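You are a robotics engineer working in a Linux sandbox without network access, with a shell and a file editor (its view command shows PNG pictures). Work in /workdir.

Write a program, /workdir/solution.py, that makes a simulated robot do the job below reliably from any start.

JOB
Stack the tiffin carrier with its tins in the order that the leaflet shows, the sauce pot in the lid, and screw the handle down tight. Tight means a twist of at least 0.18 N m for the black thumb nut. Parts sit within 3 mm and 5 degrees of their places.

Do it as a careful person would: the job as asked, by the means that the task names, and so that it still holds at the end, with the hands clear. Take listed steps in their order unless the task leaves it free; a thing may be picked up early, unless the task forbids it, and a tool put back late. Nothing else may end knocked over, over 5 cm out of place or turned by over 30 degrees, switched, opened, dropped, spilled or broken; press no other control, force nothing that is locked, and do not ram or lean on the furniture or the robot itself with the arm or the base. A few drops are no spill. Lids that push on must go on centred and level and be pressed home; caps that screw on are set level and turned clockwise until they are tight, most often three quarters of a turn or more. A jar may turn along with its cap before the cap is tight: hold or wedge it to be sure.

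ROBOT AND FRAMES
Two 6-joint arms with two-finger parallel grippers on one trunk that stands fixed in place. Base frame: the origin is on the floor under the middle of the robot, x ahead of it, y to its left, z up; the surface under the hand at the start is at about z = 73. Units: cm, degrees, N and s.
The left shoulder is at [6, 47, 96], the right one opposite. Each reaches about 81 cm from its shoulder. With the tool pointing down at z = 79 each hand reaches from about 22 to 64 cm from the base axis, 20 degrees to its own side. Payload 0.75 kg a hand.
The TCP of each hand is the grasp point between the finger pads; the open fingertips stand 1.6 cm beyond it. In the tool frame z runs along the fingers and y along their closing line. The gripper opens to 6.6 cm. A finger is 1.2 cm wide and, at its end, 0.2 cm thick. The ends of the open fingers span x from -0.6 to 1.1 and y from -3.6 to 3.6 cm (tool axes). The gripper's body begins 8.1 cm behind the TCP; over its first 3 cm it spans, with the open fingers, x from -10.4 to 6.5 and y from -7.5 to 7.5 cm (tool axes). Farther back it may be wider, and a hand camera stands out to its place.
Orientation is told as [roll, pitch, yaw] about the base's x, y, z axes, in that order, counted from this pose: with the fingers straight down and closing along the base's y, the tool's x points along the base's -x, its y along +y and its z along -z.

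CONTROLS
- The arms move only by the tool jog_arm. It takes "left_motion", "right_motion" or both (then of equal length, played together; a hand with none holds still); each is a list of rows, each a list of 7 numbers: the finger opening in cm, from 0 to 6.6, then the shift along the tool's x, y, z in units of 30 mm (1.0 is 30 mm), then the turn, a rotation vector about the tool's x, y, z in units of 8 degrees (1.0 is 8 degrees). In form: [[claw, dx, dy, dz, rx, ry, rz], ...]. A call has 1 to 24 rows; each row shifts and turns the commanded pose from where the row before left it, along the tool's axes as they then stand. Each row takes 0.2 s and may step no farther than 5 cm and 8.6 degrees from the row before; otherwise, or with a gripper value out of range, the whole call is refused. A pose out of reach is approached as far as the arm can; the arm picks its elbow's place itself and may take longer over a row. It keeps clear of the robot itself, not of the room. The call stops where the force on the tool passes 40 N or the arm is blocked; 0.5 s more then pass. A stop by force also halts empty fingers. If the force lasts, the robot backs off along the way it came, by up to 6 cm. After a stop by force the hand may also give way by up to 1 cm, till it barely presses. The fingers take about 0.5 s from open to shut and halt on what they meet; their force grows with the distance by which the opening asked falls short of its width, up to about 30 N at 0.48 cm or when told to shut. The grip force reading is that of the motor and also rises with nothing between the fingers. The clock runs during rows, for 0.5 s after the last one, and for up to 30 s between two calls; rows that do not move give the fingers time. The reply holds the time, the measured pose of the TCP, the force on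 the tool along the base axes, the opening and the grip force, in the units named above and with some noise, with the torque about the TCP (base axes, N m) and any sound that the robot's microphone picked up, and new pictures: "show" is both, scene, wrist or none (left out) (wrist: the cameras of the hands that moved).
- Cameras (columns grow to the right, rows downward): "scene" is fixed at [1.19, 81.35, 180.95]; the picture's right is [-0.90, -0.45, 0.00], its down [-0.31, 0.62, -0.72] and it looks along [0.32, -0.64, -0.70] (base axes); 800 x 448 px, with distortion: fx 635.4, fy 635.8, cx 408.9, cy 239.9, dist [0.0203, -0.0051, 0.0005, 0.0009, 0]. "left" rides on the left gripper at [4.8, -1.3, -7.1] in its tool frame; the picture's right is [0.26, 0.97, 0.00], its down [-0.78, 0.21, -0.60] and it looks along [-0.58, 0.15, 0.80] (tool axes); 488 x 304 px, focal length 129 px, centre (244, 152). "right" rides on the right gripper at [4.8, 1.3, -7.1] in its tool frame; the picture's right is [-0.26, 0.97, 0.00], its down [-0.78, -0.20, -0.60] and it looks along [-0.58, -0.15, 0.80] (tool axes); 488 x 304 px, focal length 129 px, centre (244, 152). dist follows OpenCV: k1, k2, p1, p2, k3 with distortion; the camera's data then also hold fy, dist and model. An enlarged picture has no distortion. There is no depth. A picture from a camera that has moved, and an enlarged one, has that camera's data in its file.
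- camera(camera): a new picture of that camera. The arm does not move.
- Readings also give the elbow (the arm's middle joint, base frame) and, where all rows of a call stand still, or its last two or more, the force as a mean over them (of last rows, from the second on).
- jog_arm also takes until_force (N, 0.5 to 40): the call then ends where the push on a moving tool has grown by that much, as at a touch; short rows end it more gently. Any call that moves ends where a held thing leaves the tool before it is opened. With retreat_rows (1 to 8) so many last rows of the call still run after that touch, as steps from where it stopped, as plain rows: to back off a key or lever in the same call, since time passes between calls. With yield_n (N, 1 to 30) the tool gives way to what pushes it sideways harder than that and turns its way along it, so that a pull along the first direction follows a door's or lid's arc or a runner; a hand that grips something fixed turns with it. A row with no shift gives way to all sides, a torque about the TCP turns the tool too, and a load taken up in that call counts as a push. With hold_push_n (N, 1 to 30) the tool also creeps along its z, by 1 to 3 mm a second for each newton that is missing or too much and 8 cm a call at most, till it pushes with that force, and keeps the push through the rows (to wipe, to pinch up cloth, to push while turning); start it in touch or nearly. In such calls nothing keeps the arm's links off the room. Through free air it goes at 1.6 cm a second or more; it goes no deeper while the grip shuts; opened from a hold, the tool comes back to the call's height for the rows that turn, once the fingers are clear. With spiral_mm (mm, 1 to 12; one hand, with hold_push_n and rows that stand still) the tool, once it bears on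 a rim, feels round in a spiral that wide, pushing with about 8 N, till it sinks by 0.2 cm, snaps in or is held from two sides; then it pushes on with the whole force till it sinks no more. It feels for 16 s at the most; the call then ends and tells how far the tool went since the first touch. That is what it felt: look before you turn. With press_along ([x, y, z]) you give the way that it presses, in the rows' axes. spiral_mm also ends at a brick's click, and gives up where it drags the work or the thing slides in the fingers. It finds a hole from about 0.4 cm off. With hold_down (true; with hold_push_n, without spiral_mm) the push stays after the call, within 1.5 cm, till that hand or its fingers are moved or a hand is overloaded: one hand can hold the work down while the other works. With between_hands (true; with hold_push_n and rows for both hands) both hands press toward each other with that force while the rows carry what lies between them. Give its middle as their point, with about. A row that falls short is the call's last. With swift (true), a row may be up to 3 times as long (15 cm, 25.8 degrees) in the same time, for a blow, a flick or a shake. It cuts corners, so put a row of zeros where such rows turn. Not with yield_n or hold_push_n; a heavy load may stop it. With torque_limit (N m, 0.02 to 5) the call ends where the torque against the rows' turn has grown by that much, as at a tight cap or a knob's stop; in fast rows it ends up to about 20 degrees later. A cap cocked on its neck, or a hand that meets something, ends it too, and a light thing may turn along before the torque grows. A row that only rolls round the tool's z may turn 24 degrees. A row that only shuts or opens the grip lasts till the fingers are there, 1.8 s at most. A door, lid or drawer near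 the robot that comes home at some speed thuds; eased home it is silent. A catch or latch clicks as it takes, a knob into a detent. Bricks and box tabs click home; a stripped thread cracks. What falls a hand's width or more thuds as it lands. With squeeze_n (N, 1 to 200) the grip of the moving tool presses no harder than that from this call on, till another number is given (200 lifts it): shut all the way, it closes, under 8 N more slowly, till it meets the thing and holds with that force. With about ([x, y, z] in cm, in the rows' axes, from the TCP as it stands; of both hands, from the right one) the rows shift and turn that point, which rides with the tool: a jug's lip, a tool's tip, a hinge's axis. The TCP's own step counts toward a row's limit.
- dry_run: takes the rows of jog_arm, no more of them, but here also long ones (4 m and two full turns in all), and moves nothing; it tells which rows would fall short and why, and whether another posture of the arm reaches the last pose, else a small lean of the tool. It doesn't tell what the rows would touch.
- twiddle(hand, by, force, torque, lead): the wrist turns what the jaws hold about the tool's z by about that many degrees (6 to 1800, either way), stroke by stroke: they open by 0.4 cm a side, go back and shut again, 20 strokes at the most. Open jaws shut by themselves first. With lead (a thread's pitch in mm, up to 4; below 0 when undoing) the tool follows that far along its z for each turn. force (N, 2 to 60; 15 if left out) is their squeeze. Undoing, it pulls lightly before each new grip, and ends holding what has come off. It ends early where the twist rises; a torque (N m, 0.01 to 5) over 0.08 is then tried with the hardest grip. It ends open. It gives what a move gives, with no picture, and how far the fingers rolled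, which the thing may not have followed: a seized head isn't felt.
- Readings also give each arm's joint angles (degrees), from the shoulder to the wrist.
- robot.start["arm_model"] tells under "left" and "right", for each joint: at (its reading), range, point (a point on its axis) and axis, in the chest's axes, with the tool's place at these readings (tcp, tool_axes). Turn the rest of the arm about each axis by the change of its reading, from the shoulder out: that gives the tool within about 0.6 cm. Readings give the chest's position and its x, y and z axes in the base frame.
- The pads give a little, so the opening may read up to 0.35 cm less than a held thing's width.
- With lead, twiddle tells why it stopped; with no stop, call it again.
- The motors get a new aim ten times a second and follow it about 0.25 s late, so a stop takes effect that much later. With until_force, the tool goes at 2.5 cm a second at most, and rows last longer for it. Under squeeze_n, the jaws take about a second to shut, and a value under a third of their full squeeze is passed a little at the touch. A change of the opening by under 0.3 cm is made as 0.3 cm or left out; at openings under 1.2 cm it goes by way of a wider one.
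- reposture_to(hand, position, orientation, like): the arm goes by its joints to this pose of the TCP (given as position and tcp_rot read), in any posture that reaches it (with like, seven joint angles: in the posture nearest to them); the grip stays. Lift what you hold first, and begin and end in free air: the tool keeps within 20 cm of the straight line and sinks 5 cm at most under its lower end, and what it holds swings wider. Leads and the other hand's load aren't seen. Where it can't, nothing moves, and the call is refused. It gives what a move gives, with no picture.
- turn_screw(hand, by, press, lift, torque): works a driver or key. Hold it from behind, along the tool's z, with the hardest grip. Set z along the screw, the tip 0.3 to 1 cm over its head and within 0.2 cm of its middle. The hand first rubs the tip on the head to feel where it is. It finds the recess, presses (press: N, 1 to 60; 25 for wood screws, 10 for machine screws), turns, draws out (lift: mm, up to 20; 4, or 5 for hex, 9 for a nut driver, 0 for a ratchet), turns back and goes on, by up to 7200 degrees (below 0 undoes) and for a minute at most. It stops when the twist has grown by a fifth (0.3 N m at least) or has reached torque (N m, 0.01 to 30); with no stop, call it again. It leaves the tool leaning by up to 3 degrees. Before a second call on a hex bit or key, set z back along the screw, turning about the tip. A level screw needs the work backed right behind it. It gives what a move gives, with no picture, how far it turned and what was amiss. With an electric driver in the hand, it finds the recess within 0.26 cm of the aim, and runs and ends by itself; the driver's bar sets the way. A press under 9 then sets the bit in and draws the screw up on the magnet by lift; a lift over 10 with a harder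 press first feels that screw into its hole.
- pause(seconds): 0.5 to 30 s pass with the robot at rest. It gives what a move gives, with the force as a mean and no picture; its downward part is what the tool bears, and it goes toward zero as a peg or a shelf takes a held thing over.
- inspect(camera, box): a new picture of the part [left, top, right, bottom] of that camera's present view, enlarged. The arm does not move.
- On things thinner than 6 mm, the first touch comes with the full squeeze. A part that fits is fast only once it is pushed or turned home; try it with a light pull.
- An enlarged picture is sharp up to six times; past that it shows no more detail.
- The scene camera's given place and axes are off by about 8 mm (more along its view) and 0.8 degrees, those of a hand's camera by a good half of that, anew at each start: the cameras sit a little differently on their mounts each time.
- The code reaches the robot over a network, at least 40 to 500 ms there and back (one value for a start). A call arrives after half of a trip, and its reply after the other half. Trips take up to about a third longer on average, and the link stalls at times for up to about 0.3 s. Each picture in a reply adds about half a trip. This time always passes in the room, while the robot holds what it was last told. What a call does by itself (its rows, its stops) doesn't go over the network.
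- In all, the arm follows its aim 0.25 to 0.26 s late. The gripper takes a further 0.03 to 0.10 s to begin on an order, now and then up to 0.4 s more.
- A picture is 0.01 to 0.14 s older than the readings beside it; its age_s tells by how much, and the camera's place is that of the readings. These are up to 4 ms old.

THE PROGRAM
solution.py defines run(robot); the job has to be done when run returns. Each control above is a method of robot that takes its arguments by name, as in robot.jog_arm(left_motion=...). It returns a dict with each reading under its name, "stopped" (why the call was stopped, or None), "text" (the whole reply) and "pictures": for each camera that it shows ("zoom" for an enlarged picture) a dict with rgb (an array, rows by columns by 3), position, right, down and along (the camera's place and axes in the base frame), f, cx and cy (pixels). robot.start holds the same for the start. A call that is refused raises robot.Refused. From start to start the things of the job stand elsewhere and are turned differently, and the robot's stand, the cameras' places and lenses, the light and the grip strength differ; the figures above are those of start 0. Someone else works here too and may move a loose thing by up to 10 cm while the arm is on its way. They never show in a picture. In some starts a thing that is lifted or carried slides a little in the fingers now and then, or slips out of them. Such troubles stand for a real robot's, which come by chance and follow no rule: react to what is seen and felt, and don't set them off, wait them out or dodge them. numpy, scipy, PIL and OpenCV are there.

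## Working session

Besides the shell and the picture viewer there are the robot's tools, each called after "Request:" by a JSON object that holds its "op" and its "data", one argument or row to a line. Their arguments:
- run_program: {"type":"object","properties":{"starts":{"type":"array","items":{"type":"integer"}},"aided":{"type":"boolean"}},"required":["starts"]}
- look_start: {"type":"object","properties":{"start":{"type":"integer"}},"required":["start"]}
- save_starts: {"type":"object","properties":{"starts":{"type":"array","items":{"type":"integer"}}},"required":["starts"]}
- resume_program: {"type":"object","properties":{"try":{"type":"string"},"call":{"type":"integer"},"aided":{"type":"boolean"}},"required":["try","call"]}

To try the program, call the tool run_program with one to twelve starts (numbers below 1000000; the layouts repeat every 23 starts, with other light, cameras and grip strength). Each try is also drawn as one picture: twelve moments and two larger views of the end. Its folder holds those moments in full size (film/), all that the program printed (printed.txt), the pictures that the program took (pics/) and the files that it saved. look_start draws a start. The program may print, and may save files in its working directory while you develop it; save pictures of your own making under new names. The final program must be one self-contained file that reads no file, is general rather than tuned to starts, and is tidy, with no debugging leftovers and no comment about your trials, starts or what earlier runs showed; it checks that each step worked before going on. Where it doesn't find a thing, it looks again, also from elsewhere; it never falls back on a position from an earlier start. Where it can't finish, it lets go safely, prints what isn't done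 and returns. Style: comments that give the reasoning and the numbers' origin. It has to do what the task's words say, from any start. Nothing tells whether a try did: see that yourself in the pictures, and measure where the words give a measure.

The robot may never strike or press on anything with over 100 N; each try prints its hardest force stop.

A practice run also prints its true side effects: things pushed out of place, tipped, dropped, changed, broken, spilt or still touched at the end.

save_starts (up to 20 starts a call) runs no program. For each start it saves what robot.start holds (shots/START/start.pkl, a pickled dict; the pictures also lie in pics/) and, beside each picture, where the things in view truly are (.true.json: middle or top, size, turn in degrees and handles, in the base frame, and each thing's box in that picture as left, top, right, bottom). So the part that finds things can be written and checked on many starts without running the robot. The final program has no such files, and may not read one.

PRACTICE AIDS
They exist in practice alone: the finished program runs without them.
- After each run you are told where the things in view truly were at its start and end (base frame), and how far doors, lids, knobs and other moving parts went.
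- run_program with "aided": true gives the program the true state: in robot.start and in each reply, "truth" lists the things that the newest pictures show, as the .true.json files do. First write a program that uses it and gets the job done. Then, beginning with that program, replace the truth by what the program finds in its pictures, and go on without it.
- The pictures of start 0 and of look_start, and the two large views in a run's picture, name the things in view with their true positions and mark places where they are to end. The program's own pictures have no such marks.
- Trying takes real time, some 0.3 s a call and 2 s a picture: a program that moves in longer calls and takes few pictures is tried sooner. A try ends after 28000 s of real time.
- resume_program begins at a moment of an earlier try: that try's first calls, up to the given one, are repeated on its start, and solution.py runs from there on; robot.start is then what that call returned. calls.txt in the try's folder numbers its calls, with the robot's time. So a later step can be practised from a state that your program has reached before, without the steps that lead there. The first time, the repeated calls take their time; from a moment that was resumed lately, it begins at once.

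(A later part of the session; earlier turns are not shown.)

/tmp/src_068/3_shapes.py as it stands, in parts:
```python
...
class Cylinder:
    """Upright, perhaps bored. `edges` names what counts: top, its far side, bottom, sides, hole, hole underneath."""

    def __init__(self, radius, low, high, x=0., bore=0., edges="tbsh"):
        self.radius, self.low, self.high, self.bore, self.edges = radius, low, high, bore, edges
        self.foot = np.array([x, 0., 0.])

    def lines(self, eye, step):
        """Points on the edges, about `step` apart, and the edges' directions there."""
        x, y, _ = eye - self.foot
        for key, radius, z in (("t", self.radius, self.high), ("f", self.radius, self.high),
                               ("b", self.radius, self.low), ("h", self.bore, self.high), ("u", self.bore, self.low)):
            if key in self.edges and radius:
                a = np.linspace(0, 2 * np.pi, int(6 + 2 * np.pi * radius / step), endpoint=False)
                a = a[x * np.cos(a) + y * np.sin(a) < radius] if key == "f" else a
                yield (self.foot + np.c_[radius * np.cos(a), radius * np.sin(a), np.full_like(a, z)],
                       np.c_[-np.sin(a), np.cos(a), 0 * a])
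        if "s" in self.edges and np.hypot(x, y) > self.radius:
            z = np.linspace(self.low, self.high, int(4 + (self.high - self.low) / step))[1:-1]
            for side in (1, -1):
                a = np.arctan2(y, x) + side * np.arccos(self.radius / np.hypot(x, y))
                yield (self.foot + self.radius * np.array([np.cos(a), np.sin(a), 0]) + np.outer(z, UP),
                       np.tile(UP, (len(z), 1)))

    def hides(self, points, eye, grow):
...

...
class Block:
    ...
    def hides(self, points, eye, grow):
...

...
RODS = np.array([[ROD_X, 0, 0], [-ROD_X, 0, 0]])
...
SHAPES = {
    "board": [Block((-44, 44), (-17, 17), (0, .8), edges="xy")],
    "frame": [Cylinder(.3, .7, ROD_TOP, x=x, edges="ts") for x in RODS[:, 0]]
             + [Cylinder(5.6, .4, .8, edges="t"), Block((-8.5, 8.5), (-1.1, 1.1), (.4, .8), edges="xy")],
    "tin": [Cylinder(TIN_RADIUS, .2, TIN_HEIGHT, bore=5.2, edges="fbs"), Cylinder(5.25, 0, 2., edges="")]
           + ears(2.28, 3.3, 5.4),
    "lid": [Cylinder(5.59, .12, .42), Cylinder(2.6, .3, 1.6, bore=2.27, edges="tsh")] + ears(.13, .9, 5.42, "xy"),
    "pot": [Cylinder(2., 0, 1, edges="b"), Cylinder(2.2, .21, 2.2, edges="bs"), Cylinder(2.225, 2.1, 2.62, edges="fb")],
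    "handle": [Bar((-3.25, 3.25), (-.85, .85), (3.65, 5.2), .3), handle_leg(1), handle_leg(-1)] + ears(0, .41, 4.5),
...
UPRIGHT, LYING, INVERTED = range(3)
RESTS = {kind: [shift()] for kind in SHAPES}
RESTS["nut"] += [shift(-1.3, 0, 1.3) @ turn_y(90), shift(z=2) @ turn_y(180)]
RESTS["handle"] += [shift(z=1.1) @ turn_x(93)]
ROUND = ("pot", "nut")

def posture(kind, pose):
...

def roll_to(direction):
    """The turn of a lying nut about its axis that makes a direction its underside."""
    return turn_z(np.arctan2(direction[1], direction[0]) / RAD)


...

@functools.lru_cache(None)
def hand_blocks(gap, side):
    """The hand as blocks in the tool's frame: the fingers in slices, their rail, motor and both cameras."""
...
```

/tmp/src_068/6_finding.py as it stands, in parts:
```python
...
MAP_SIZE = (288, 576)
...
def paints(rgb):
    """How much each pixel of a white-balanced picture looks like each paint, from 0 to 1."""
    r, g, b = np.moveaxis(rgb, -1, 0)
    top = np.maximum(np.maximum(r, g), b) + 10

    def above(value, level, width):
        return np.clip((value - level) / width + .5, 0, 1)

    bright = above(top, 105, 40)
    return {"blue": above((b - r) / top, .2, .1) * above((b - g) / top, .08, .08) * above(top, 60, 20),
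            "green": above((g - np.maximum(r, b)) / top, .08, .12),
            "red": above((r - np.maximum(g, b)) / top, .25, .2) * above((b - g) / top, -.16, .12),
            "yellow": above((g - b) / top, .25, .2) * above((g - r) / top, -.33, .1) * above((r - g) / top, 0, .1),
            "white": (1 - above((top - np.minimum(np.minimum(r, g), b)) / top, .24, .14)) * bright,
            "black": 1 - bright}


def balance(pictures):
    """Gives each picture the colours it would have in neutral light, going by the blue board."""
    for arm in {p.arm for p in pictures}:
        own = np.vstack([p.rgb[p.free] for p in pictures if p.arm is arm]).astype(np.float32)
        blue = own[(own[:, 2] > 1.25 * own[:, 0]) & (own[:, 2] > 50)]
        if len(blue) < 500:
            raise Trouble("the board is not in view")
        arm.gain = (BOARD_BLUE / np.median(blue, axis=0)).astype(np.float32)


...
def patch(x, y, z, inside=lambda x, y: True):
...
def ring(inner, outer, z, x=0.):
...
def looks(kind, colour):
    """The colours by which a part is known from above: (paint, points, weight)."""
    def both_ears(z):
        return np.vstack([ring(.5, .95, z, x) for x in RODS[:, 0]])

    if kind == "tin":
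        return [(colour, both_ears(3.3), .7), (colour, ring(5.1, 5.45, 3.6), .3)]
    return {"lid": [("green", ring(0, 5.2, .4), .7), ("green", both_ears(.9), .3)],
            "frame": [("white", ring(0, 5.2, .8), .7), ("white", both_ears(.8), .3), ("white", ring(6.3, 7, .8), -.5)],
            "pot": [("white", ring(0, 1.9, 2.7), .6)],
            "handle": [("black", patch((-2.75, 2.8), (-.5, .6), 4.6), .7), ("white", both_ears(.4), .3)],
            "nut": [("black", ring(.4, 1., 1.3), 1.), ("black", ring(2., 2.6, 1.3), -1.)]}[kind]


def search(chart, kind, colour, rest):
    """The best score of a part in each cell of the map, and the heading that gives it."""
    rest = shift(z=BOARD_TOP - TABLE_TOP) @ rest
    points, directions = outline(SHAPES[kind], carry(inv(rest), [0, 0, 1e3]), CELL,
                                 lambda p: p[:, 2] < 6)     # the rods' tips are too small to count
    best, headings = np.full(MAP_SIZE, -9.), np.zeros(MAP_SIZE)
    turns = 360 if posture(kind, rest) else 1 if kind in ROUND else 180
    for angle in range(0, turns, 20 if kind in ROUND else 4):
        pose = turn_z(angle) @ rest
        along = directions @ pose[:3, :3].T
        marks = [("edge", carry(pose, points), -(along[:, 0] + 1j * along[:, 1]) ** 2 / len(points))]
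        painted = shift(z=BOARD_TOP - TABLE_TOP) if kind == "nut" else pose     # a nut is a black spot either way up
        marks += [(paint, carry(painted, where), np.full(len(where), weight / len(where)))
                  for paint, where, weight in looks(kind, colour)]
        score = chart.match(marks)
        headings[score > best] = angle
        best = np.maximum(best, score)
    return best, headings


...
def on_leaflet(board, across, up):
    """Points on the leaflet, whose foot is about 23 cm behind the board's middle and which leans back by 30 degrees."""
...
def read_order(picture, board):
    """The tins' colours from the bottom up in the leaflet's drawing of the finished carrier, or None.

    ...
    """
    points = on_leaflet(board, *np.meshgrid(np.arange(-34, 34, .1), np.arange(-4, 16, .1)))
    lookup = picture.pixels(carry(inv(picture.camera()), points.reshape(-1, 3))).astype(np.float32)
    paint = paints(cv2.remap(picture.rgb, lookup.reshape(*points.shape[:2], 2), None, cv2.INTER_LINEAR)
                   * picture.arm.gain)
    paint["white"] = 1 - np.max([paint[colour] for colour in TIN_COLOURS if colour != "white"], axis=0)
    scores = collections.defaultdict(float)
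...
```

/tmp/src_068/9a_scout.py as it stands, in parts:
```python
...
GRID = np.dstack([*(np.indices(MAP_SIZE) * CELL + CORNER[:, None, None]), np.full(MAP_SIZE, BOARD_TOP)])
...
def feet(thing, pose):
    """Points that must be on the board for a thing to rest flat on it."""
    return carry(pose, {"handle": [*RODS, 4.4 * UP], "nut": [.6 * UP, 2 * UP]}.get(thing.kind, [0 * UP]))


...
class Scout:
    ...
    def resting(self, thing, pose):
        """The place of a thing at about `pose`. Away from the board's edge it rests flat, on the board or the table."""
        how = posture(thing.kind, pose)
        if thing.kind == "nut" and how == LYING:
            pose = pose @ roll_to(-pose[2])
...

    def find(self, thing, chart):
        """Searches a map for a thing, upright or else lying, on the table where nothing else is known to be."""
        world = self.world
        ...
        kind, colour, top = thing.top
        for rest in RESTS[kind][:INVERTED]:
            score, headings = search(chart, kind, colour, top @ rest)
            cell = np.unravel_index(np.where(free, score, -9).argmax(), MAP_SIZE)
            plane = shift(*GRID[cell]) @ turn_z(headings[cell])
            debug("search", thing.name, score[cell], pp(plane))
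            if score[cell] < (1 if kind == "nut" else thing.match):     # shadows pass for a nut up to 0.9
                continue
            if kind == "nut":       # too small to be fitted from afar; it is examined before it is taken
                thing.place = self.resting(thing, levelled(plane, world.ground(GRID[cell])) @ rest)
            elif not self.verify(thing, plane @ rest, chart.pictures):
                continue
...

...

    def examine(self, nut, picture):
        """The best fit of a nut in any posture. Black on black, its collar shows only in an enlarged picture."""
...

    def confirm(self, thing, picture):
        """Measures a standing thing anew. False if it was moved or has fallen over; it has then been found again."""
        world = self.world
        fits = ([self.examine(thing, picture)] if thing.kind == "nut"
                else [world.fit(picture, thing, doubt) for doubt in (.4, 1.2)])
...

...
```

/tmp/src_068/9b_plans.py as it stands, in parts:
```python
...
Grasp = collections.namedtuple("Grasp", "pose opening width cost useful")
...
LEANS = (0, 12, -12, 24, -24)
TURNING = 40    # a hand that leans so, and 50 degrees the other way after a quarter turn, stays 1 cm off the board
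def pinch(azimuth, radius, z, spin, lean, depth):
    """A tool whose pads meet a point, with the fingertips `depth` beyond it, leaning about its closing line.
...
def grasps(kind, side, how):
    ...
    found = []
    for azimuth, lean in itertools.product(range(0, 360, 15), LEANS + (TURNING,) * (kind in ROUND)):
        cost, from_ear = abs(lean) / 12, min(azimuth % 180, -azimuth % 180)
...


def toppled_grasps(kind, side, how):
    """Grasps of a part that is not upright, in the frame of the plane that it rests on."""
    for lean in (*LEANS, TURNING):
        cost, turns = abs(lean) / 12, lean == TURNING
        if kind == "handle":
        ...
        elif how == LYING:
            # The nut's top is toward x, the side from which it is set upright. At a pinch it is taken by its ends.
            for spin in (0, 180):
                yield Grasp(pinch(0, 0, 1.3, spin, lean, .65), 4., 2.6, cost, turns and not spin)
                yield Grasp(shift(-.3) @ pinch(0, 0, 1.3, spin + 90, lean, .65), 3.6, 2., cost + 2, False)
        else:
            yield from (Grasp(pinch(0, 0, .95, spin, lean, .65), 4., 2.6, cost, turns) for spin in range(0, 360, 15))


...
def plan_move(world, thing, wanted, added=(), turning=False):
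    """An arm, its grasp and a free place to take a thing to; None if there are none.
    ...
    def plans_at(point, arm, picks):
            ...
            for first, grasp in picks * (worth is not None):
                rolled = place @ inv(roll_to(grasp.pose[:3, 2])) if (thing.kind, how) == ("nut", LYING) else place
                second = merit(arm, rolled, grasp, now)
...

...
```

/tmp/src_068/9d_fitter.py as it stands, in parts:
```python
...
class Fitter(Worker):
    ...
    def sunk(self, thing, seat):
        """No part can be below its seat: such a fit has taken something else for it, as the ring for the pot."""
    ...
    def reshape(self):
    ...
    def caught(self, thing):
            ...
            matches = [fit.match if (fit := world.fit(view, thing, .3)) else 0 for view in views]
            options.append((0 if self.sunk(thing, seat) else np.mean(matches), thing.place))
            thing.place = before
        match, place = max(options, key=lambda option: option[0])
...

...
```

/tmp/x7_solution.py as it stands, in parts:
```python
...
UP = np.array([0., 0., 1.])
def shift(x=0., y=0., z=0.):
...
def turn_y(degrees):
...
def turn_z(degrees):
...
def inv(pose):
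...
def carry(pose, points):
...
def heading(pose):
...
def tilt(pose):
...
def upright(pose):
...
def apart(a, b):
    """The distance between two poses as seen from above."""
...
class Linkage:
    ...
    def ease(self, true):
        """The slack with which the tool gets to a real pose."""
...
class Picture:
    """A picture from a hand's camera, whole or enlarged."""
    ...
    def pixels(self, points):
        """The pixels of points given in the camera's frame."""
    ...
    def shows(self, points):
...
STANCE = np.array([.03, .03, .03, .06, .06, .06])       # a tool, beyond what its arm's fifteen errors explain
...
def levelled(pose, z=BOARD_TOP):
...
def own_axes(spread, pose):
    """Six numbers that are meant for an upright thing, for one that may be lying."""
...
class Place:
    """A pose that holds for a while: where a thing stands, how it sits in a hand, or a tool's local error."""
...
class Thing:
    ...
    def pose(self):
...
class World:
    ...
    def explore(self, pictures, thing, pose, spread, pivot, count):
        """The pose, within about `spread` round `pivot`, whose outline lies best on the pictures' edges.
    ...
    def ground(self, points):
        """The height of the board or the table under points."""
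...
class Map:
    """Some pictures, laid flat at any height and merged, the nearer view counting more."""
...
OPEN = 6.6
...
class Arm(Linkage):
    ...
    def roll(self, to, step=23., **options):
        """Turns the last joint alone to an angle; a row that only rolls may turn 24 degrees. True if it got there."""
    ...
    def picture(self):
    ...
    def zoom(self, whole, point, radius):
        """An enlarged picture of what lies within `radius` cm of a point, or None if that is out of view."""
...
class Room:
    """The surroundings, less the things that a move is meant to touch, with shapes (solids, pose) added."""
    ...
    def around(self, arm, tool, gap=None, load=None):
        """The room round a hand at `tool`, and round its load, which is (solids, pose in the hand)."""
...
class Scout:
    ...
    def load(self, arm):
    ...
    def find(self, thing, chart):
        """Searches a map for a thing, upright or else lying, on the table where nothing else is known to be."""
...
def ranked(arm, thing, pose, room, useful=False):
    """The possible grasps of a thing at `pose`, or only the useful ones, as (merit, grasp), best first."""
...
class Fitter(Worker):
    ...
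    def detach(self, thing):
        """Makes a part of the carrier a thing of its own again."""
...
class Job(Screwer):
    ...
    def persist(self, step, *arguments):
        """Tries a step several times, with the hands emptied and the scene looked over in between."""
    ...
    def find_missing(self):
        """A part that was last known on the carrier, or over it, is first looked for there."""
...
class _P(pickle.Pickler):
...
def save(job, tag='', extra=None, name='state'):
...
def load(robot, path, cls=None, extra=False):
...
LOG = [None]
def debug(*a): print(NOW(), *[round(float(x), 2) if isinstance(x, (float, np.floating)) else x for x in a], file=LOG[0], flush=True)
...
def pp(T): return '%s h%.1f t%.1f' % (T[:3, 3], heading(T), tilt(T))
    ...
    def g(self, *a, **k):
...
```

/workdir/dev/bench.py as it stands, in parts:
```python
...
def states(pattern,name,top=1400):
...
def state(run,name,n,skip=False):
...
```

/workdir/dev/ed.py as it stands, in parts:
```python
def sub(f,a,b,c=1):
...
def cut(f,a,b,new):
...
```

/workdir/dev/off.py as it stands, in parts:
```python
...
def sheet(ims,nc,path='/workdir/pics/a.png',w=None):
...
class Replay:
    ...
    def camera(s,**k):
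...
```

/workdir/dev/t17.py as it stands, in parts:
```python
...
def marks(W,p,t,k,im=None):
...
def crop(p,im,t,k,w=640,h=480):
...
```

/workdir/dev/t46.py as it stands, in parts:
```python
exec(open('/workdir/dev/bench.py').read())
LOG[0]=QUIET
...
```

```bash
cd /workdir; cat > /tmp/e1.py <<'EOF'
exec(open('/workdir/dev/ed.py').read())
sub('3_shapes.py','''RESTS["nut"] += [shift(-1.3, 0, 1.3) @ turn_y(90), shift(z=2) @ turn_y(180)]
''','''RESTS["nut"] += [shift(-1.3, 0, 1.3) @ turn_y(90), shift(z=2) @ turn_y(180)]
RESTS["pot"] += [shift(-1.3, 0, 2.2) @ turn_y(90), shift(z=2.62) @ turn_y(180)]
''')
sub('3_shapes.py','"""The turn of a lying nut about its axis','"""The turn of a lying nut or pot about its axis')
sub('6_finding.py','''            "white": (1 - above(''','''            "orange": above((r - g) / top, .35, .15) * above((g - b) / top, .08, .08),
            "white": (1 - above(''')
sub('6_finding.py','''def balance(pictures):''','''def paints_at(picture, points):
    """The paints that a picture shows at a grid of points."""
    lookup = picture.pixels(carry(inv(picture.camera()), points.reshape(-1, 3))).astype(np.float32)
    return paints(cv2.remap(picture.rgb, lookup.reshape(*points.shape[:2], 2), None, cv2.INTER_LINEAR)
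                  * picture.arm.gain)


def balance(pictures):''')
sub('6_finding.py','''    points = on_leaflet(board, *np.meshgrid(np.arange(-34, 34, .1), np.arange(-4, 16, .1)))
    lookup = picture.pixels(carry(inv(picture.camera()), points.reshape(-1, 3))).astype(np.float32)
    paint = paints(cv2.remap(picture.rgb, lookup.reshape(*points.shape[:2], 2), None, cv2.INTER_LINEAR)
                   * picture.arm.gain)
''','''    paint = paints_at(picture, on_leaflet(board, *np.meshgrid(np.arange(-34, 34, .1), np.arange(-4, 16, .1))))
''')
sub('6_finding.py','''@functools.lru_cache(None)
def looks(kind, colour):''','''POT_CAP = ring(0, 1.9, 2.7)


@functools.lru_cache(None)
def looks(kind, colour, how):''')
sub('6_finding.py','''    if kind == "tin":
        return [(colour, both''','''    def flank(low, high):
        return np.roll(patch((-1.5, 1.6), (low, high), -2.), 1, axis=1)

    if kind == "pot":
        return [[("white", POT_CAP, .6)], [("orange", flank(.3, 1.9), .45), ("white", flank(2.3, 2.6), .15)],
                [("orange", ring(0, 1.9, 0), .6)]][how]
    if kind == "tin":
        return [(colour, both''')
sub('6_finding.py','''            "pot": [("white", ring(0, 1.9, 2.7), .6)],
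''','')
sub('6_finding.py','''    turns = 360 if posture(kind, rest) else 1 if kind in ROUND else 180
''','''    how = posture(kind, rest)
    turns = 360 if how == LYING else 1 if kind in ROUND else 180
''')
sub('6_finding.py','looks(kind, colour)]','looks(kind, colour, how)]')
sub('9a_scout.py','''    return carry(pose, {"handle": [*RODS, 4.4 * UP], "nut": [.6 * UP, 2 * UP]}.get(thing.kind, [0 * UP]))''',
'''    if thing.kind in ROUND:
        return carry(pose, [.6 * UP, 2 * UP])
    return carry(pose, [*RODS, 4.4 * UP] if thing.kind == "handle" else [0 * UP])''')
sub('9a_scout.py','if thing.kind == "nut" and how == LYING:','if thing.kind in ROUND and how == LYING:')
sub('9a_scout.py','a thing, upright or else lying, on the table','a thing, upright or else toppled, on the table')
sub('9a_scout.py','''        for rest in RESTS[kind][:INVERTED]:
            score, headings = search(chart, kind, colour, top @ rest)
            cell = np.unravel_index(np.where(free, score, -9).argmax(), MAP_SIZE)
            plane = shift(*GRID[cell]) @ turn_z(headings[cell])
            debug("search", thing.name, score[cell], pp(plane))
            if score[cell] < (1 if kind == "nut" else thing.match):     # shadows pass for a nut up to 0.9
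                continue
            if kind == "nut":       # too small to be fitted from afar; it is examined before it is taken
                thing.place = self.resting(thing, levelled(plane, world.ground(GRID[cell])) @ rest)
''','''
        def likeliest(rest):
            scores, headings = search(chart, kind, colour, top @ rest)
            cell = np.unravel_index(np.where(free, scores, -9).argmax(), MAP_SIZE)
            debug("search", thing.name, scores[cell], GRID[cell], headings[cell], tilt(rest))
            return scores[cell], shift(*GRID[cell]) @ turn_z(headings[cell]), rest

        options = map(likeliest, RESTS[kind])
        if kind == "pot":       # its outline is much the same either way up, so its colours have to decide
            options = sorted(options, key=lambda option: -option[0])[:1]
        for score, plane, rest in options:
            if score < (1 if kind in ROUND else thing.match):       # shadows pass for a round thing up to 0.9
                continue
            if kind == "nut":       # too small to be fitted from afar; it is examined before it is taken
                thing.place = self.resting(thing, levelled(plane, world.ground(plane[:3, 3])) @ rest)
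''')
sub('9b_plans.py','''    for lean in (*LEANS, TURNING):
        cost, turns''','''    radius, height, opening = (2.2, 2.62, 6.2) if kind == "pot" else (1.3, 2., 4.)
    for lean in (*LEANS, TURNING):
        cost, turns''')
sub('9b_plans.py','''            # The nut's top is toward x, the side from which it is set upright. At a pinch it is taken by its ends.
            for spin in (0, 180):
                yield Grasp(pinch(0, 0, 1.3, spin, lean, .65), 4., 2.6, cost, turns and not spin)
                yield Grasp(shift(-.3) @ pinch(0, 0, 1.3, spin + 90, lean, .65), 3.6, 2., cost + 2, False)
        else:
            yield from (Grasp(pinch(0, 0, .95, spin, lean, .65), 4., 2.6, cost, turns) for spin in range(0, 360, 15))
''','''            # A round part's top is toward x, the side from which it is set upright. At a pinch it is taken by its ends.
            for spin in (0, 180):
                yield Grasp(pinch(0, 0, radius, spin, lean, .65), opening, 2 * radius, cost, turns and not spin)
                yield Grasp(shift(height / 2 - 1.3) @ pinch(0, 0, radius, spin + 90, lean, .65), height + 1.6, height,
                            cost + 2, False)
        else:
            for spin in range(0, 360, 15):
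                yield Grasp(pinch(0, 0, .475 * height, spin, lean, .65), opening, 2 * radius, cost, turns)
''')
sub('9b_plans.py','''                rolled = place @ inv(roll_to(grasp.pose[:3, 2])) if (thing.kind, how) == ("nut", LYING) else place''',
'''                rolled = place @ inv(roll_to(grasp.pose[:3, 2])) if thing.kind in ROUND and how == LYING else place''')
sub('9d_fitter.py','''            options.append((0 if self.sunk(thing, seat) else np.mean(matches), thing.place))
''','''            # The ring's edges may pass for the pot's, but not its green for the pot's white cap.
            green = thing.kind == "pot" and paints_at(own, carry(pose, POT_CAP)[None])["green"].mean() > .3
            options.append((0 if green or self.sunk(thing, seat) else np.mean(matches), thing.place))
''')
EOF
python /tmp/e1.py; cat dev/off.py; cat dev/x0.py
```

```text
import glob,json,pickle,sys,time
exec(''.join(open(f).read() for f in sorted(glob.glob('/workdir/src/[1-9]*.py'))))
np.set_printoptions(precision=2,suppress=True,linewidth=200)
def loadpic(f):
    p=json.load(open(f[:-4]+'.json'));p['rgb']=cv2.imread(f)[:,:,::-1].copy();p['name']=f.split('_')[-1][:-4];return p
def readpose(r,h):
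    T=shift(*r[h+'_position']);T[:3,:3]=Rotation.from_euler('xyz',r[h+'_tcp_rot'],degrees=True).as_matrix();return T@DOWN
def truth(st):
    seen={}
    for f in glob.glob(f'/workdir/shots/{st%23}/pics/*.true.json'):
        for t in json.load(open(f))['things']: seen[(t['name'],tuple(t['centre']))]=t
    return list(seen.values())
def sheet(ims,nc,path='/workdir/pics/a.png',w=None):
    if w: ims=[cv2.resize(i,(w,int(i.shape[0]*w/i.shape[1])),interpolation=cv2.INTER_AREA) for i in ims]
    H=max(i.shape[0] for i in ims);W=max(i.shape[1] for i in ims)
    o=np.zeros((H*((len(ims)+nc-1)//nc),W*nc,3),np.uint8)
    for i,a in enumerate(ims): o[i//nc*H:i//nc*H+a.shape[0],i%nc*W:i%nc*W+a.shape[1]]=a
    cv2.imwrite(path,o)
def draw(pic,u,k=2,im=None,col=(0,255,255)):
    if im is None: im=cv2.resize(pic.rgb[:,:,::-1],None,fx=k,fy=k,interpolation=cv2.INTER_CUBIC)
    for x,y in u: cv2.circle(im,(int(((x+.5)*k-.5)*8),int(((y+.5)*k-.5)*8)),6,col,-1,cv2.LINE_AA,3)
    return im
exec(open('/workdir/dev/harness.py').read().split('#ONLINE')[0])
def rd(run): return glob.glob('/workdir/runs/%s*'%run)[0]
def rep(run,n):
    f=glob.glob('%s/rep/%04d_*.png'%(rd(run),n))[0];p=pickle.load(open(f[:-4]+'.pkl','rb'));p['rgb']=cv2.imread(f)[:,:,::-1].copy();return f.split('_')[-1][:-4],p
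class Replay:
    def __init__(s,run,n): s.run,s.n=run,n
    def camera(s,**k):
        s.n+=1;name,p=rep(s.run,s.n);return {'pictures':{name:p}}
    inspect=camera
def replay(run,name,n):
    job,(a,k)=load(Replay(run,n),'%s/rep/%s_%d.pkl'%(rd(run),name,n),extra=True);return job,a,k
SEEN=[]
_pi=Picture.__init__
def _p2(s,*a): _pi(s,*a);SEEN.append(s)
Picture.__init__=_p2
def overlay(W,p,things,k=2,im=None,col=(0,255,255)):
    for t in things:
        P=inv(p.camera())@p.pose_of(t);pts=outline(t.solids,inv(P)[:3,3],max(.08,4*np.linalg.norm(P[:3,3])/p.f/k),lambda x:p.shows(carry(P,x)))[0]
        for o in W.things:
            if o not in(t,W.board):
                for s in o.solids: pts=pts[~s.hides(carry(inv(o.pose)@t.pose,pts),carry(inv(o.pose),p.camera()[:3,3]),0.)]
        im=draw(p,p.pixels(carry(P,pts)),k,im,col)
    return im
def fake_arm(robot):
    rb = Counted(robot, 0)
    st = dict(robot.start); st['arm_model'] = {'right': {'point': [0, [6, -47, 0]]}}
    st['pictures'] = rb.camera(camera='right')['pictures']
    rb.start = st
    arm = Arm(rb, 'right'); arm.claw = 0
    return rb, arm
def state(rb):
    tr = rb.camera(camera='left')['truth']
    out = {}
    for t in tr:
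        n = t['name']
        if n in ('carrier lid', 'orange sauce pot', 'carrier handle', 'carrier frame') or (n == 'black thumb nut' and t['centre'][2] > 80):
            out[n.split()[-1]] = (*t['centre'], t['yaw'], t['tilt'])
    return out
def hopped(s): return not all(k in s for k in ('handle','pot','lid')) or s['handle'][4] > 2 or abs(s['handle'][2]-92.4) > .25 or abs(s['pot'][2]-90.7) > .25 or abs(s['lid'][2]-89.8) > .25
```

```bash
cd /workdir; cat > dev/t47.py <<'EOF'
exec(open('/workdir/dev/bench.py').read())
def pics(job,run,ns):
    out=[]
    for n in ns:
        name,p=rep(run,n);arm=job.left if name=='left' else job.right
        arm.gap=6.6;arm.stance=Place(shift(),STANCE);out.append(Picture(p,arm))
    return out
ims=[]
for run,name,n,sets in (('068_start337','observe',528,[[527],[545],[555]]),('068_start311','seek',706,[[714],[717],[719],[714,717,719]])):
    for ns in sets:
        job,a,k=state(run,name,n);pot=job.part['pot']
        if pot in job.fitted: job.detach(pot)
        ps=pics(job,run,ns)
        ok=job.find(pot,Map(ps));print(run,ns,ok,pp(pot.pose))
        if ok:
            p=ps[0];ims.append(crop(p,marks(job.world,p,pot,6),pot,6,400,300))
            print(' paints',{k:round(float(v.mean()),2) for k,v in paints_at(p,carry(pot.pose,ring(0,1.5,0) if tilt(pot.pose)>150 else np.roll(patch((-1,1),(.5,1.7),-2.),1,axis=1))[None]).items()})
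            room=Room(job.world,pot)
            for arm in job.arms: print(' ',arm.name,[(round(m,1),g.cost,g.useful) for m,g in ranked(arm,pot,pot.pose,room)][:6],len(ranked(arm,pot,pot.pose,room,True)))
if ims: sheet(ims,4)
EOF
time python dev/t47.py
```

```text
[] search pot 0.95 [ 39.25 -20.    73.8 ] 0.0 0.0
[] search pot 0.63 [ 39.5 -19.5  73.8] 240.0 90.0
[] search pot 1.53 [ 39.  -20.   73.8] 0.0 180.0
[] found pot [ 39.17 -20.04  76.42] h178.6 t180.0 [0.68]
068_start337 [527] False [ 45.89 -14.66  89.18] h59.4 t19.2
[] search pot 0.87 [24.   4.5 73.8] 0.0 0.0
[] search pot 0.37 [24.    3.75 73.8 ] 220.0 90.0
[] search pot 0.53 [48.5 -9.5 73.8] 0.0 180.0
068_start337 [545] False [ 45.89 -14.66  89.18] h59.4 t19.2
[] search pot 0.95 [ 39.25 -20.    73.8 ] 0.0 0.0
[] search pot 0.63 [ 39.75 -19.75  73.8 ] 200.0 90.0
[] search pot 1.52 [ 39.  -20.   73.8] 0.0 180.0
[] found pot [ 39.17 -20.    76.42] h-179.0 t180.0 [0.58]
068_start337 [555] False [ 45.89 -14.66  89.18] h59.4 t19.2
[] search pot 0.9 [ 59.25 -27.75  73.8 ] 0.0 0.0
[] search pot 0.79 [ 32.25 -29.5   73.8 ] 160.0 90.0
[] search pot 0.73 [ 32.5  -30.25  73.8 ] 0.0 180.0
068_start311 [714] False [ 48.43 -18.05  89.51] h-24.6 t0.0
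[] search pot 1.01 [ 33.  -30.   73.8] 0.0 0.0
[] search pot 0.83 [ 32.75 -30.    73.8 ] 0.0 90.0
[] search pot 0.77 [ 32.5  -29.75  73.8 ] 0.0 180.0
[] found pot [ 32.34 -29.77  73.7 ] h-0.6 t13.9 [0.71]
068_start311 [717] True [ 32.34 -29.77  73.7 ] h-0.6 t13.9
 paints {'blue': 0.0, 'green': 0.0, 'red': 0.21, 'yellow': 0.0, 'orange': 0.8, 'white': 0.0, 'black': 0.0}
  left [] 0
  right [(4.5, 0.0, True), (4.5, 0.0, True), (4.5, 0.0, True), (4.5, 0.0, True), (4.5, 0.0, True), (4.5, 0.0, True)] 63
[] search pot 0.84 [ 62.   -11.25  73.8 ] 0.0 0.0
[] search pot 0.77 [ 33.  -29.5  73.8] 0.0 90.0
[] search pot 0.69 [ 32.5  -29.75  73.8 ] 0.0 180.0
068_start311 [719] False [ 48.43 -18.05  89.51] h-24.6 t0.0
[] search pot 0.84 [ 62.   -11.25  73.8 ] 0.0 0.0
[] search pot 0.76 [ 32.75 -30.    73.8 ] 0.0 90.0
[] search pot 0.7 [ 32.5 -30.   73.8] 0.0 180.0
068_start311 [714, 717, 719] False [ 48.43 -18.05  89.51] h-24.6 t0.0
real	0m7.030s
user	0m10.076s
sys	0m0.292s
```

View /workdir/pics/a.png

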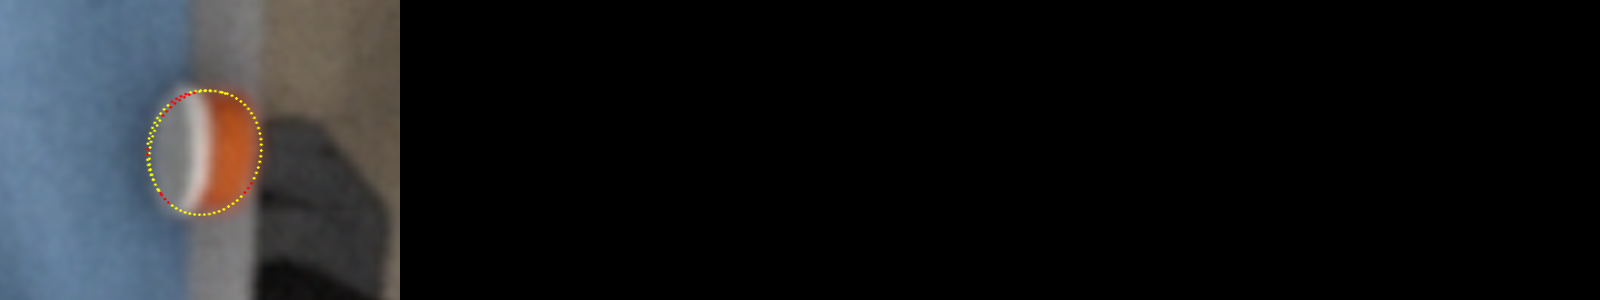

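```bash
cd /workdir; cat > /tmp/e2.py <<'EOF'
exec(open('/workdir/dev/ed.py').read())
sub('3_shapes.py','''    """Upright, perhaps bored. `edges` names what counts: top, its far side, bottom, sides, hole, hole underneath."""
''','''    """Upright, perhaps bored.

    `edges` names what counts: top, its far side, bottom, its near side, sides, hole, hole underneath.
    """
''')
sub('3_shapes.py','''        for key, radius, z in (("t", self.radius, self.high), ("f", self.radius, self.high),
                               ("b", self.radius, self.low), ("h", self.bore, self.high), ("u", self.bore, self.low)):
            if key in self.edges and radius:
                a = np.linspace(0, 2 * np.pi, int(6 + 2 * np.pi * radius / step), endpoint=False)
                a = a[x * np.cos(a) + y * np.sin(a) < radius] if key == "f" else a
''','''        for key in "tfbnhu":
            radius, z = self.bore if key in "hu" else self.radius, self.high if key in "tfh" else self.low
            if key in self.edges and radius:
                a = np.linspace(0, 2 * np.pi, int(6 + 2 * np.pi * radius / step), endpoint=False)
                a = a[(x * np.cos(a) + y * np.sin(a) < radius) == (key == "f")] if key in "fn" else a
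''')
sub('3_shapes.py','Cylinder(2., 0, 1, edges="b")','Cylinder(2., 0, 1, edges="n")')
cut('6_finding.py','POT_CAP = ring','@functools.lru_cache(None)\ndef looks','''POT_COAT = np.vstack([ring(0, 1.7, 0), ring(0, 1.7, 2.62), *(ring(2.1, 2.2, z) for z in np.arange(.4, 2.6, .25))])


def pot_colours(picture, pose):
    """The share of the pot, were it at `pose`, that has its colour in a picture: orange below a white cap."""
    seen = inv(picture.camera()) @ pose
    hidden = Cylinder(2.2, 0, 2.62).hides(POT_COAT, inv(seen)[:3, 3], -.11)
    points = POT_COAT[~hidden & picture.shows(carry(seen, POT_COAT))]
    if not len(points):
        return 0.
    paint = paints_at(picture, carry(pose, points)[None])
    orange = np.maximum(paint["orange"], paint["red"])      # in the shade
    return np.where(points[:, 2] < 2.1, orange, 1 - np.max([orange, paint["green"], paint["blue"]], axis=0)).mean()


''')
cut('6_finding.py','    def flank(low, high):','    if kind == "tin":','')
sub('6_finding.py','''            "handle": [("black", patch''','''            "pot": [("orange", ring(0, 1.7, 2.), 1.) if how else ("white", ring(0, 1.9, 2.7), .6)],
            "handle": [("black", patch''')
sub('6_finding.py','''if kind == "nut" else pose     # a nut is a black spot either way up''','''if kind in ROUND else pose      # a spot, either way up''')
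sub('9d_fitter.py','''            # The ring's edges may pass for the pot's, but not its green for the pot's white cap.
            green = thing.kind == "pot" and paints_at(own, carry(pose, POT_CAP)[None])["green"].mean() > .3
            options.append((0 if green or self.sunk(thing, seat) else np.mean(matches), thing.place))
''','''            # The ring's edges may pass for the pot's, but not its colour.
            false = self.sunk(thing, seat) or thing.kind == "pot" and pot_colours(own, pose) < .6
            options.append((0 if false else np.mean(matches), thing.place))
''')
sub('9a_scout.py','''        if kind == "pot":       # its outline is much the same either way up, so its colours have to decide
            options = sorted(options, key=lambda option: -option[0])[:1]
''','''        if kind == "pot":       # its outline is much the same either way up, but not its colour
            options = sorted(options, key=lambda option: -option[0])
''')
sub('9a_scout.py','''            if kind == "nut":       # too small to be fitted from afar; it is examined before it is taken
''','''            if kind == "nut" or kind == "pot" and tilt(rest):       # hard to fit from afar; examined before it is taken
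''')
cut('9a_scout.py','    def examine(self, nut, picture):','    def confirm(','''    def examine(self, thing, picture):
        """The best fit of a round thing in any posture. Black on black, a nut's collar shows only when enlarged."""
        world, place, options = self.world, thing.place, []
        middle = carry(thing.pose, 1.2 * UP)
        view = thing.kind == "nut" and picture.arm.zoom(picture, middle, 3.5) or picture
        for how, rest in enumerate(RESTS[thing.kind]):
            plane = shift(*middle[:2], world.ground(middle)) @ turn_z(heading(place.pose @ inv(rest)))
            spread = own_axes([.8, .8, .4, 6, 6, 25 if how == LYING else .1], rest)
            for angle in range(0, 360, 45 if how == LYING else 360):
                thing.place = self.resting(thing, plane @ turn_z(angle) @ rest)
                likely = np.minimum(spread, 5 * thing.place.spread)
                fit = world.fit(view, thing, .2, world.explore([view], thing, thing.pose, likely, shift(z=1.2), 1500))
                if fit and thing.kind == "pot":
                    options.append((fit.match + 2 * pot_colours(view, view.camera() @ fit.found), fit))
                elif fit:
                    # Edges found count for a posture and edges missed against it. An inverted
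                    # nut has much the outline of an upright one, but of one that is 6 mm too low.
                    sunk = carry(thing.pose - view.camera() @ fit.found, UP)[2]
                    options.append(((fit.match - .5) * len(fit.points) / (1 + (sunk / .5) ** 2), fit))
        thing.place = place
        debug("examined", np.array([o[0] for o in options]))
        return max(options, key=lambda option: option[0], default=(0, None))[1]

''')
sub('9a_scout.py','''        fits = ([self.examine(thing, picture)] if thing.kind == "nut"''','''        fits = ([self.examine(thing, picture)] if thing.kind in ROUND''')
EOF
python /tmp/e2.py
cat > dev/t47.py <<'EOF'
exec(open('/workdir/dev/bench.py').read())
def pics(job,run,ns):
    out=[]
    for n in ns:
        name,p=rep(run,n);arm=job.left if name=='left' else job.right
        arm.gap=6.6;arm.stance=Place(shift(),STANCE);out.append(Picture(p,arm))
    return out
ims=[]
for run,name,n,sets in (('068_start337','observe',528,[[527],[555],[583]]),('068_start311','seek',706,[[714],[717],[719],[714,717,719]])):
    for ns in sets:
        job,a,k=state(run,name,n);pot=job.part['pot']
        if pot in job.fitted: job.detach(pot)
        pot.solids=tuple(SHAPES['pot'])
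        ps=pics(job,run,ns)
        ok=job.find(pot,Map(ps));print(run,ns,ok,pp(pot.pose))
        if ok:
            p=ps[0]
            try: job.confirm(pot,p)
            except Lost: print('lost')
            ims.append(crop(p,marks(job.world,p,pot,6),pot,6,400,300))
            print(' colours',pot_colours(p,pot.pose))
            room=Room(job.world,pot)
            for arm in job.arms: print(' ',arm.name,[(round(m,1),g.cost,g.useful) for m,g in ranked(arm,pot,pot.pose,room)][:6],len(ranked(arm,pot,pot.pose,room,True)))
if ims: sheet(ims,4)
EOF
time python dev/t47.py
```

```text
[] search pot 0.95 [ 39.25 -20.    73.8 ] 0.0 0.0
[] search pot 1.18 [ 38.75 -20.    73.8 ] 20.0 90.0
[] search pot 1.93 [ 39.  -20.   73.8] 0.0 180.0
068_start337 [527] True [ 39.   -20.    76.42] h180.0 t180.0
[] examined [1.06 0.64 0.62 0.68 0.73 2.06 1.89 0.75 0.64 2.74]
[] confirm pot 0.9 moved 0.26 [ 39.26 -19.98  76.42] h180.0 t180.0
 colours 0.91500926
  left [] 0
  right [] 0
[] search pot 0.95 [ 39.25 -20.    73.8 ] 0.0 0.0
[] search pot 1.18 [ 38.75 -20.    73.8 ] 20.0 90.0
[] search pot 1.92 [ 39.   -20.25  73.8 ] 0.0 180.0
068_start337 [555] True [ 39.   -20.25  76.42] h180.0 t180.0
[] examined [1.24 1.46 0.88 0.79 0.57 1.98 1.44 1.47 0.72 2.7 ]
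[] confirm pot 0.84 moved 0.39 [ 39.25 -19.95  76.42] h180.0 t180.0
 colours 0.92891866
  left [] 0
  right [] 0
[] search pot 0.95 [ 39.25 -20.    73.8 ] 0.0 0.0
[] search pot 1.18 [ 38.75 -20.25  73.8 ] 20.0 90.0
[] search pot 1.94 [ 39.   -20.25  73.8 ] 0.0 180.0
068_start337 [583] True [ 39.   -20.25  76.42] h180.0 t180.0
[] examined [1.12 0.74 0.73 0.71 0.7  2.11 2.06 1.3  0.7  2.72]
[] confirm pot 0.9 moved 0.36 [ 39.25 -19.99  76.42] h-180.0 t180.0
 colours 0.9087899
  left [] 0
  right [] 0
[] search pot 0.9 [ 59.25 -27.75  73.8 ] 0.0 0.0
[] search pot 0.84 [ 32.25 -29.75  73.8 ] 160.0 90.0
[] search pot 0.98 [ 32.5  -30.25  73.8 ] 0.0 180.0
068_start311 [714] False [ 48.43 -18.05  89.51] h-24.6 t0.0
[] search pot 1.01 [ 33.  -30.   73.8] 0.0 0.0
[] search pot 0.84 [ 32.  -30.   73.8] 180.0 90.0
[] search pot 0.98 [ 32.25 -29.5   73.8 ] 0.0 180.0
[] found pot [ 32.34 -29.77  73.7 ] h-0.6 t13.9 [0.71]
068_start311 [717] True [ 32.34 -29.77  73.7 ] h-0.6 t13.9
[] examined [1.63 2.72 2.78 0.82 1.19 1.28 1.22 1.59 2.7  1.62]
[] confirm pot 0.93 moved 1.09 [ 31.29 -29.66  74.82] h-9.8 t82.5
 colours 0.9209833
  left [] 0
  right [(3.5, 0.0, False), (3.5, 0.0, False), (3.5, 1.0, False), (3.5, 1.0, False), (2.5, 2.0, False), (2.0, 2.0, False)] 1
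[] search pot 0.84 [ 62.   -11.25  73.8 ] 0.0 0.0
[] search pot 0.87 [ 32.75 -29.75  73.8 ] 0.0 90.0
[] search pot 0.92 [ 32.5  -29.75  73.8 ] 0.0 180.0
068_start311 [719] False [ 48.43 -18.05  89.51] h-24.6 t0.0
[] search pot 0.84 [ 62.   -11.25  73.8 ] 0.0 0.0
[] search pot 0.8 [ 32.25 -30.    73.8 ] 180.0 90.0
[] search pot 0.91 [ 32.5 -30.   73.8] 0.0 180.0
068_start311 [714, 717, 719] False [ 48.43 -18.05  89.51] h-24.6 t0.0
real	0m8.801s
user	0m11.751s
sys	0m0.399s
```

View /workdir/pics/a.png

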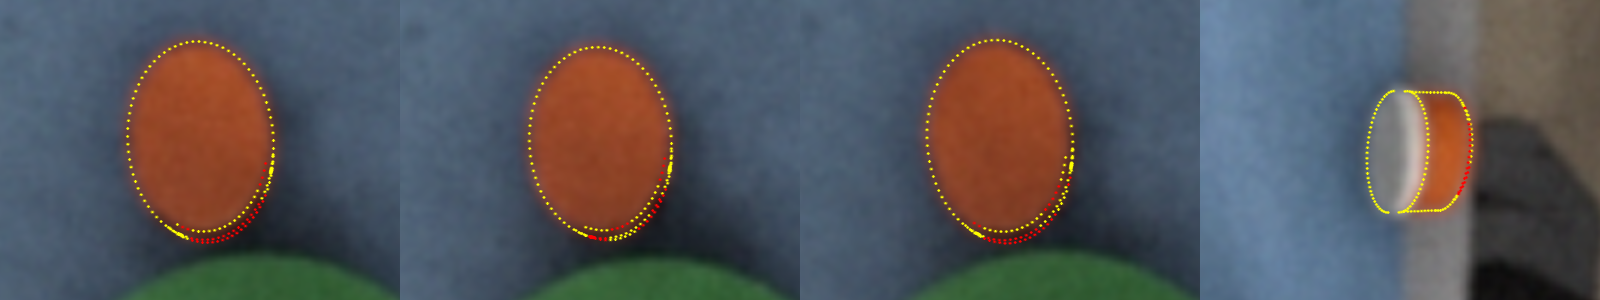

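```bash
cd /workdir; cat > /tmp/e3.py <<'EOF'
exec(open('/workdir/dev/ed.py').read())
sub('6_finding.py','("orange", ring(0, 1.7, 2.), 1.)','("orange", ring(0, 1.5, 2.), 1.4)')
sub('9b_plans.py','LEANS + (TURNING,) * (kind in ROUND)','LEANS + (TURNING, -TURNING) * (kind in ROUND)')
sub('9b_plans.py','for lean in (*LEANS, TURNING):','for lean in (*LEANS, TURNING, -TURNING):')
EOF
python /tmp/e3.py; cat >> dev/t47.py <<'EOF'
job,a,k=state('068_start337','observe',528);pot=job.part['pot'];pot.solids=tuple(SHAPES['pot']);ps=pics(job,'068_start337',[527]);job.find(pot,Map(ps));job.confirm(pot,ps[0])
room=Room(job.world,pot);arm=job.right
for g in grasps('pot',1,2):
    if g.cost>3:
        tool=pot.pose@g.pose;raised=shift(z=5)@tool
        r=[room.around(arm,shift(z=z)@tool,g.opening) for z in (0,2.5)]+[room.around(arm,raised,OPEN)]
        if min(r)>0: print(g.useful,tool[:3,2],arm.ease(tool),arm.ease(raised),np.array(r))
t=time.time()
for turning in (True,False):
    pl=plan_move(job.world,pot,functools.partial(best_merit,arm,pot,useful=True),turning=turning);print(turning,pl and (pl[0].name,pl[1].cost,pp(pl[2])),time.time()-t)
EOF
time python dev/t47.py | grep -v examined
```

```text
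[] search pot 0.95 [ 39.25 -20.    73.8 ] 0.0 0.0
[] search pot 1.59 [ 38.75 -20.25  73.8 ] 20.0 90.0
[] search pot 2.33 [ 39.  -20.   73.8] 0.0 180.0
068_start337 [527] True [ 39.   -20.    76.42] h180.0 t180.0
[] confirm pot 0.9 moved 0.26 [ 39.26 -19.98  76.42] h180.0 t180.0
 colours 0.91500926
  left [] 0
  right [(-1.6, 3.3333333333333335, False)] 0
[] search pot 0.95 [ 39.25 -20.    73.8 ] 0.0 0.0
[] search pot 1.59 [ 38.75 -20.25  73.8 ] 40.0 90.0
[] search pot 2.33 [ 39.   -20.25  73.8 ] 0.0 180.0
068_start337 [555] True [ 39.   -20.25  76.42] h180.0 t180.0
[] confirm pot 0.84 moved 0.39 [ 39.25 -19.95  76.42] h180.0 t180.0
 colours 0.92891866
  left [] 0
  right [(-1.6, 3.3333333333333335, False)] 0
[] search pot 0.95 [ 39.25 -20.    73.8 ] 0.0 0.0
[] search pot 1.59 [ 38.75 -20.25  73.8 ] 20.0 90.0
[] search pot 2.34 [ 39.   -20.25  73.8 ] 0.0 180.0
068_start337 [583] True [ 39.   -20.25  76.42] h180.0 t180.0
[] confirm pot 0.9 moved 0.36 [ 39.25 -19.99  76.42] h-180.0 t180.0
 colours 0.9087899
  left [] 0
  right [(-1.6, 3.3333333333333335, False)] 0
[] search pot 0.9 [ 59.25 -27.75  73.8 ] 0.0 0.0
[] search pot 1.12 [ 32.  -30.   73.8] 180.0 90.0
[] search pot 1.22 [ 32.25 -30.5   73.8 ] 0.0 180.0
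068_start311 [714] True [ 32.25 -30.5   75.62] h180.0 t180.0
[] confirm pot 1.0 moved 1.14 [ 31.39 -30.25  74.68] h-10.3 t83.0
 colours 0.8786045
  left [] 0
  right [(3.5, 1.0, False), (3.5, 1.0, False), (3.5, 0.0, False), (3.5, 0.0, False), (2.5, 2.0, False), (1.8, 1.0, False)] 1
[] search pot 1.01 [ 33.  -30.   73.8] 0.0 0.0
[] search pot 1.13 [ 31.75 -30.    73.8 ] 180.0 90.0
[] search pot 1.21 [ 32.  -29.5  73.8] 0.0 180.0
068_start311 [717] True [ 32.   -29.5   75.62] h180.0 t180.0
[] confirm pot 0.93 moved 1.26 [ 31.25 -29.62  74.71] h-7.9 t82.3
 colours 0.9217705
  left [] 0
  right [(3.5, 1.0, False), (3.5, 1.0, False), (3.4, 0.0, False), (3.4, 0.0, False), (2.5, 2.0, False), (2.0, 2.0, False)] 1
[] search pot 0.84 [ 62.   -11.25  73.8 ] 0.0 0.0
[] search pot 1.15 [ 32.75 -29.5   73.8 ] 0.0 90.0
[] search pot 1.21 [ 32.75 -29.5   73.8 ] 0.0 180.0
068_start311 [719] True [ 32.75 -29.5   76.42] h180.0 t180.0
[] confirm failed pot 0.5
[] search pot 0.84 [ 62.   -11.25  73.8 ] 0.0 0.0
[] search pot 1.15 [ 32.75 -29.5   73.8 ] 0.0 90.0
[] search pot 1.21 [ 32.75 -29.5   73.8 ] 0.0 180.0
 colours 0.39260575
  left [] 0
  right [(4.3, 0.0, False), (4.3, 0.0, False), (4.3, 0.0, False), (4.3, 0.0, False), (4.3, 0.0, False), (4.3, 0.0, False)] 13
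[] search pot 0.84 [ 62.   -11.25  73.8 ] 0.0 0.0
[] search pot 1.02 [ 32.25 -30.    73.8 ] 180.0 90.0
[] search pot 1.11 [ 32.25 -30.    73.8 ] 0.0 180.0
068_start311 [714, 717, 719] True [ 32.25 -30.    75.62] h180.0 t180.0
[] confirm pot 1.0 moved 1.19 [ 31.39 -30.2   74.75] h9.1 t84.4
 colours 0.8889389
  left [] 0
  right [(3.5, 1.0, False), (3.4, 0.0, False), (3.4, 0.0, False), (3.1, 1.0, False), (2.5, 2.0, False), (1.5, 3.0, False)] 1
[] search pot 0.95 [ 39.25 -20.    73.8 ] 0.0 0.0
[] search pot 1.59 [ 38.75 -20.25  73.8 ] 20.0 90.0
[] search pot 2.33 [ 39.  -20.   73.8] 0.0 180.0
[] confirm pot 0.9 moved 0.26 [ 39.26 -19.98  76.42] h180.0 t180.0
True [ 0.64 -0.   -0.77] 20.971904344689705 21.735871208001356 [0.4  0.41 0.53]
True [ 0.17  0.62 -0.77] 19.361010363927264 19.505997886105263 [0.2  0.21 0.25]
False [ 0.64 -0.   -0.77] 20.97190434468971 21.735871208001385 [0.21 0.79 0.74]
False [ 0.62  0.17 -0.77] 14.21743874616448 11.282757068045125 [0.56 1.62 1.61]
False [ 0.32  0.56 -0.77] 13.171770875974651 9.25853491078233 [0.41 1.32 1.29]
False [ 0.17  0.62 -0.77] 19.36101036392722 19.505997886105334 [0.24 0.5  0.41]
True None 0.15612435340881348
False ('right', 3.3333333333333335, '[ 42.3  -32.17  76.42] h135.0 t180.0') 1.6265501976013184
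real	0m14.078s
user	0m17.955s
sys	0m0.459s
```

```bash
cd /workdir; cat > /tmp/e4.py <<'EOF'
exec(open('/workdir/dev/ed.py').read())
sub('9b_plans.py','LEANS + (TURNING, -TURNING) * (kind in ROUND)','LEANS + (TURNING, TURNING - 90) * (kind in ROUND)')
sub('9b_plans.py','for lean in (*LEANS, TURNING, -TURNING):','for lean in (*LEANS, TURNING, TURNING - 90):')
EOF
python /tmp/e4.py; python dev/t47.py | tail -9
cat > dev/t48.py <<'EOF'
exec(open('/workdir/dev/bench.py').read())
import io
pat=sys.argv[1]
for run,n in states(pat,'pick'):
    job,a,k=state(run,'pick',n)
    if a[1].kind!='pot': continue
    pot=a[1];pot.solids=tuple(SHAPES['pot']);arm=a[0]
    ns=[m for m in range(n+1,n+14) if glob.glob('%s/rep/%04d_%s.png'%(rd(run),m,arm.name))][:2]
    for m in ns:
        name,p=rep(run,m);arm.gap=6.2;arm.stance=Place(shift(),STANCE);P=Picture(p,arm)
        LOG[0]=io.StringIO()
        try: ok=job.confirm(pot,P)
        except Lost: ok='lost'
        print(run,m,ok,'col %.2f'%pot_colours(P,pot.pose),LOG[0].getvalue().replace('\n',' ').replace('[] ',''),flush=True)
    LOG[0]=io.StringIO()
    if not pot.grasp:
        try: before=pot.pose;ok=job.find(pot,Map([P]));print('   find',ok,'%.2f'%apart(before,pot.pose),round(tilt(pot.pose)),[l.split()[3] for l in LOG[0].getvalue().split('\n') if 'search' in l])
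        except Exception as e: print(e)
EOF
(python dev/t48.py '068_*' > /tmp/t48a.txt 2>&1 &) ; (python dev/t48.py '051_*' > /tmp/t48b.txt 2>&1 &)
cat > dev/x8.py <<'EOF'
def run(robot):
    job, _ = load(robot, '/workdir/runs/068_start337/rep/observe_528.pkl', extra=True)
    pot = job.part['pot']; pot.solids = tuple(SHAPES['pot']); job.missing = [pot]
    try:
        job.find_missing()
        job.persist(job.fit_next)
    except Trouble as e: print('GIVE UP', e)
    save(job, 'end'); print([p.name for p in job.fitted])
EOF
bash dev/mk.sh util.py x8.py; sed -n 525,530p runs/068_start337/calls.txt | cut -c1-150
```

```text
True [ 0.64 -0.   -0.77] 20.971904344689705 21.735871208001356 [0.4  0.41 0.53]
True [ 0.17  0.62 -0.77] 19.361010363927264 19.505997886105263 [0.2  0.21 0.25]
False [ 0.77 -0.   -0.64] 14.839346037683896 26.483670812428016 [0.35 0.84 0.91]
False [ 0.74  0.2  -0.64] 3.940557026147502 15.457665108696887 [0.83 1.64 1.76]
False [ 0.38  0.66 -0.64] -1.486194080201443 9.311035583446937 [0.08 0.89 1.44]
False [ 0.2   0.74 -0.64] 9.401271629873634 21.378571622612043 [0.07 0.53 0.61]
False [ 0.74 -0.2  -0.64] 23.615192191556105 32.64134170097955 [0.15 0.3  0.17]
True None 0.15218734741210938
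False ('right', 4.166666666666667, '[ 42.3  -32.17  76.42] h135.0 t180.0') 1.567007303237915
525 745.8 s jog_arm
526 745.9 s camera
527 746.1 s camera
528 746.6 s inspect
529 749.1 s camera
530 749.2 s camera
```

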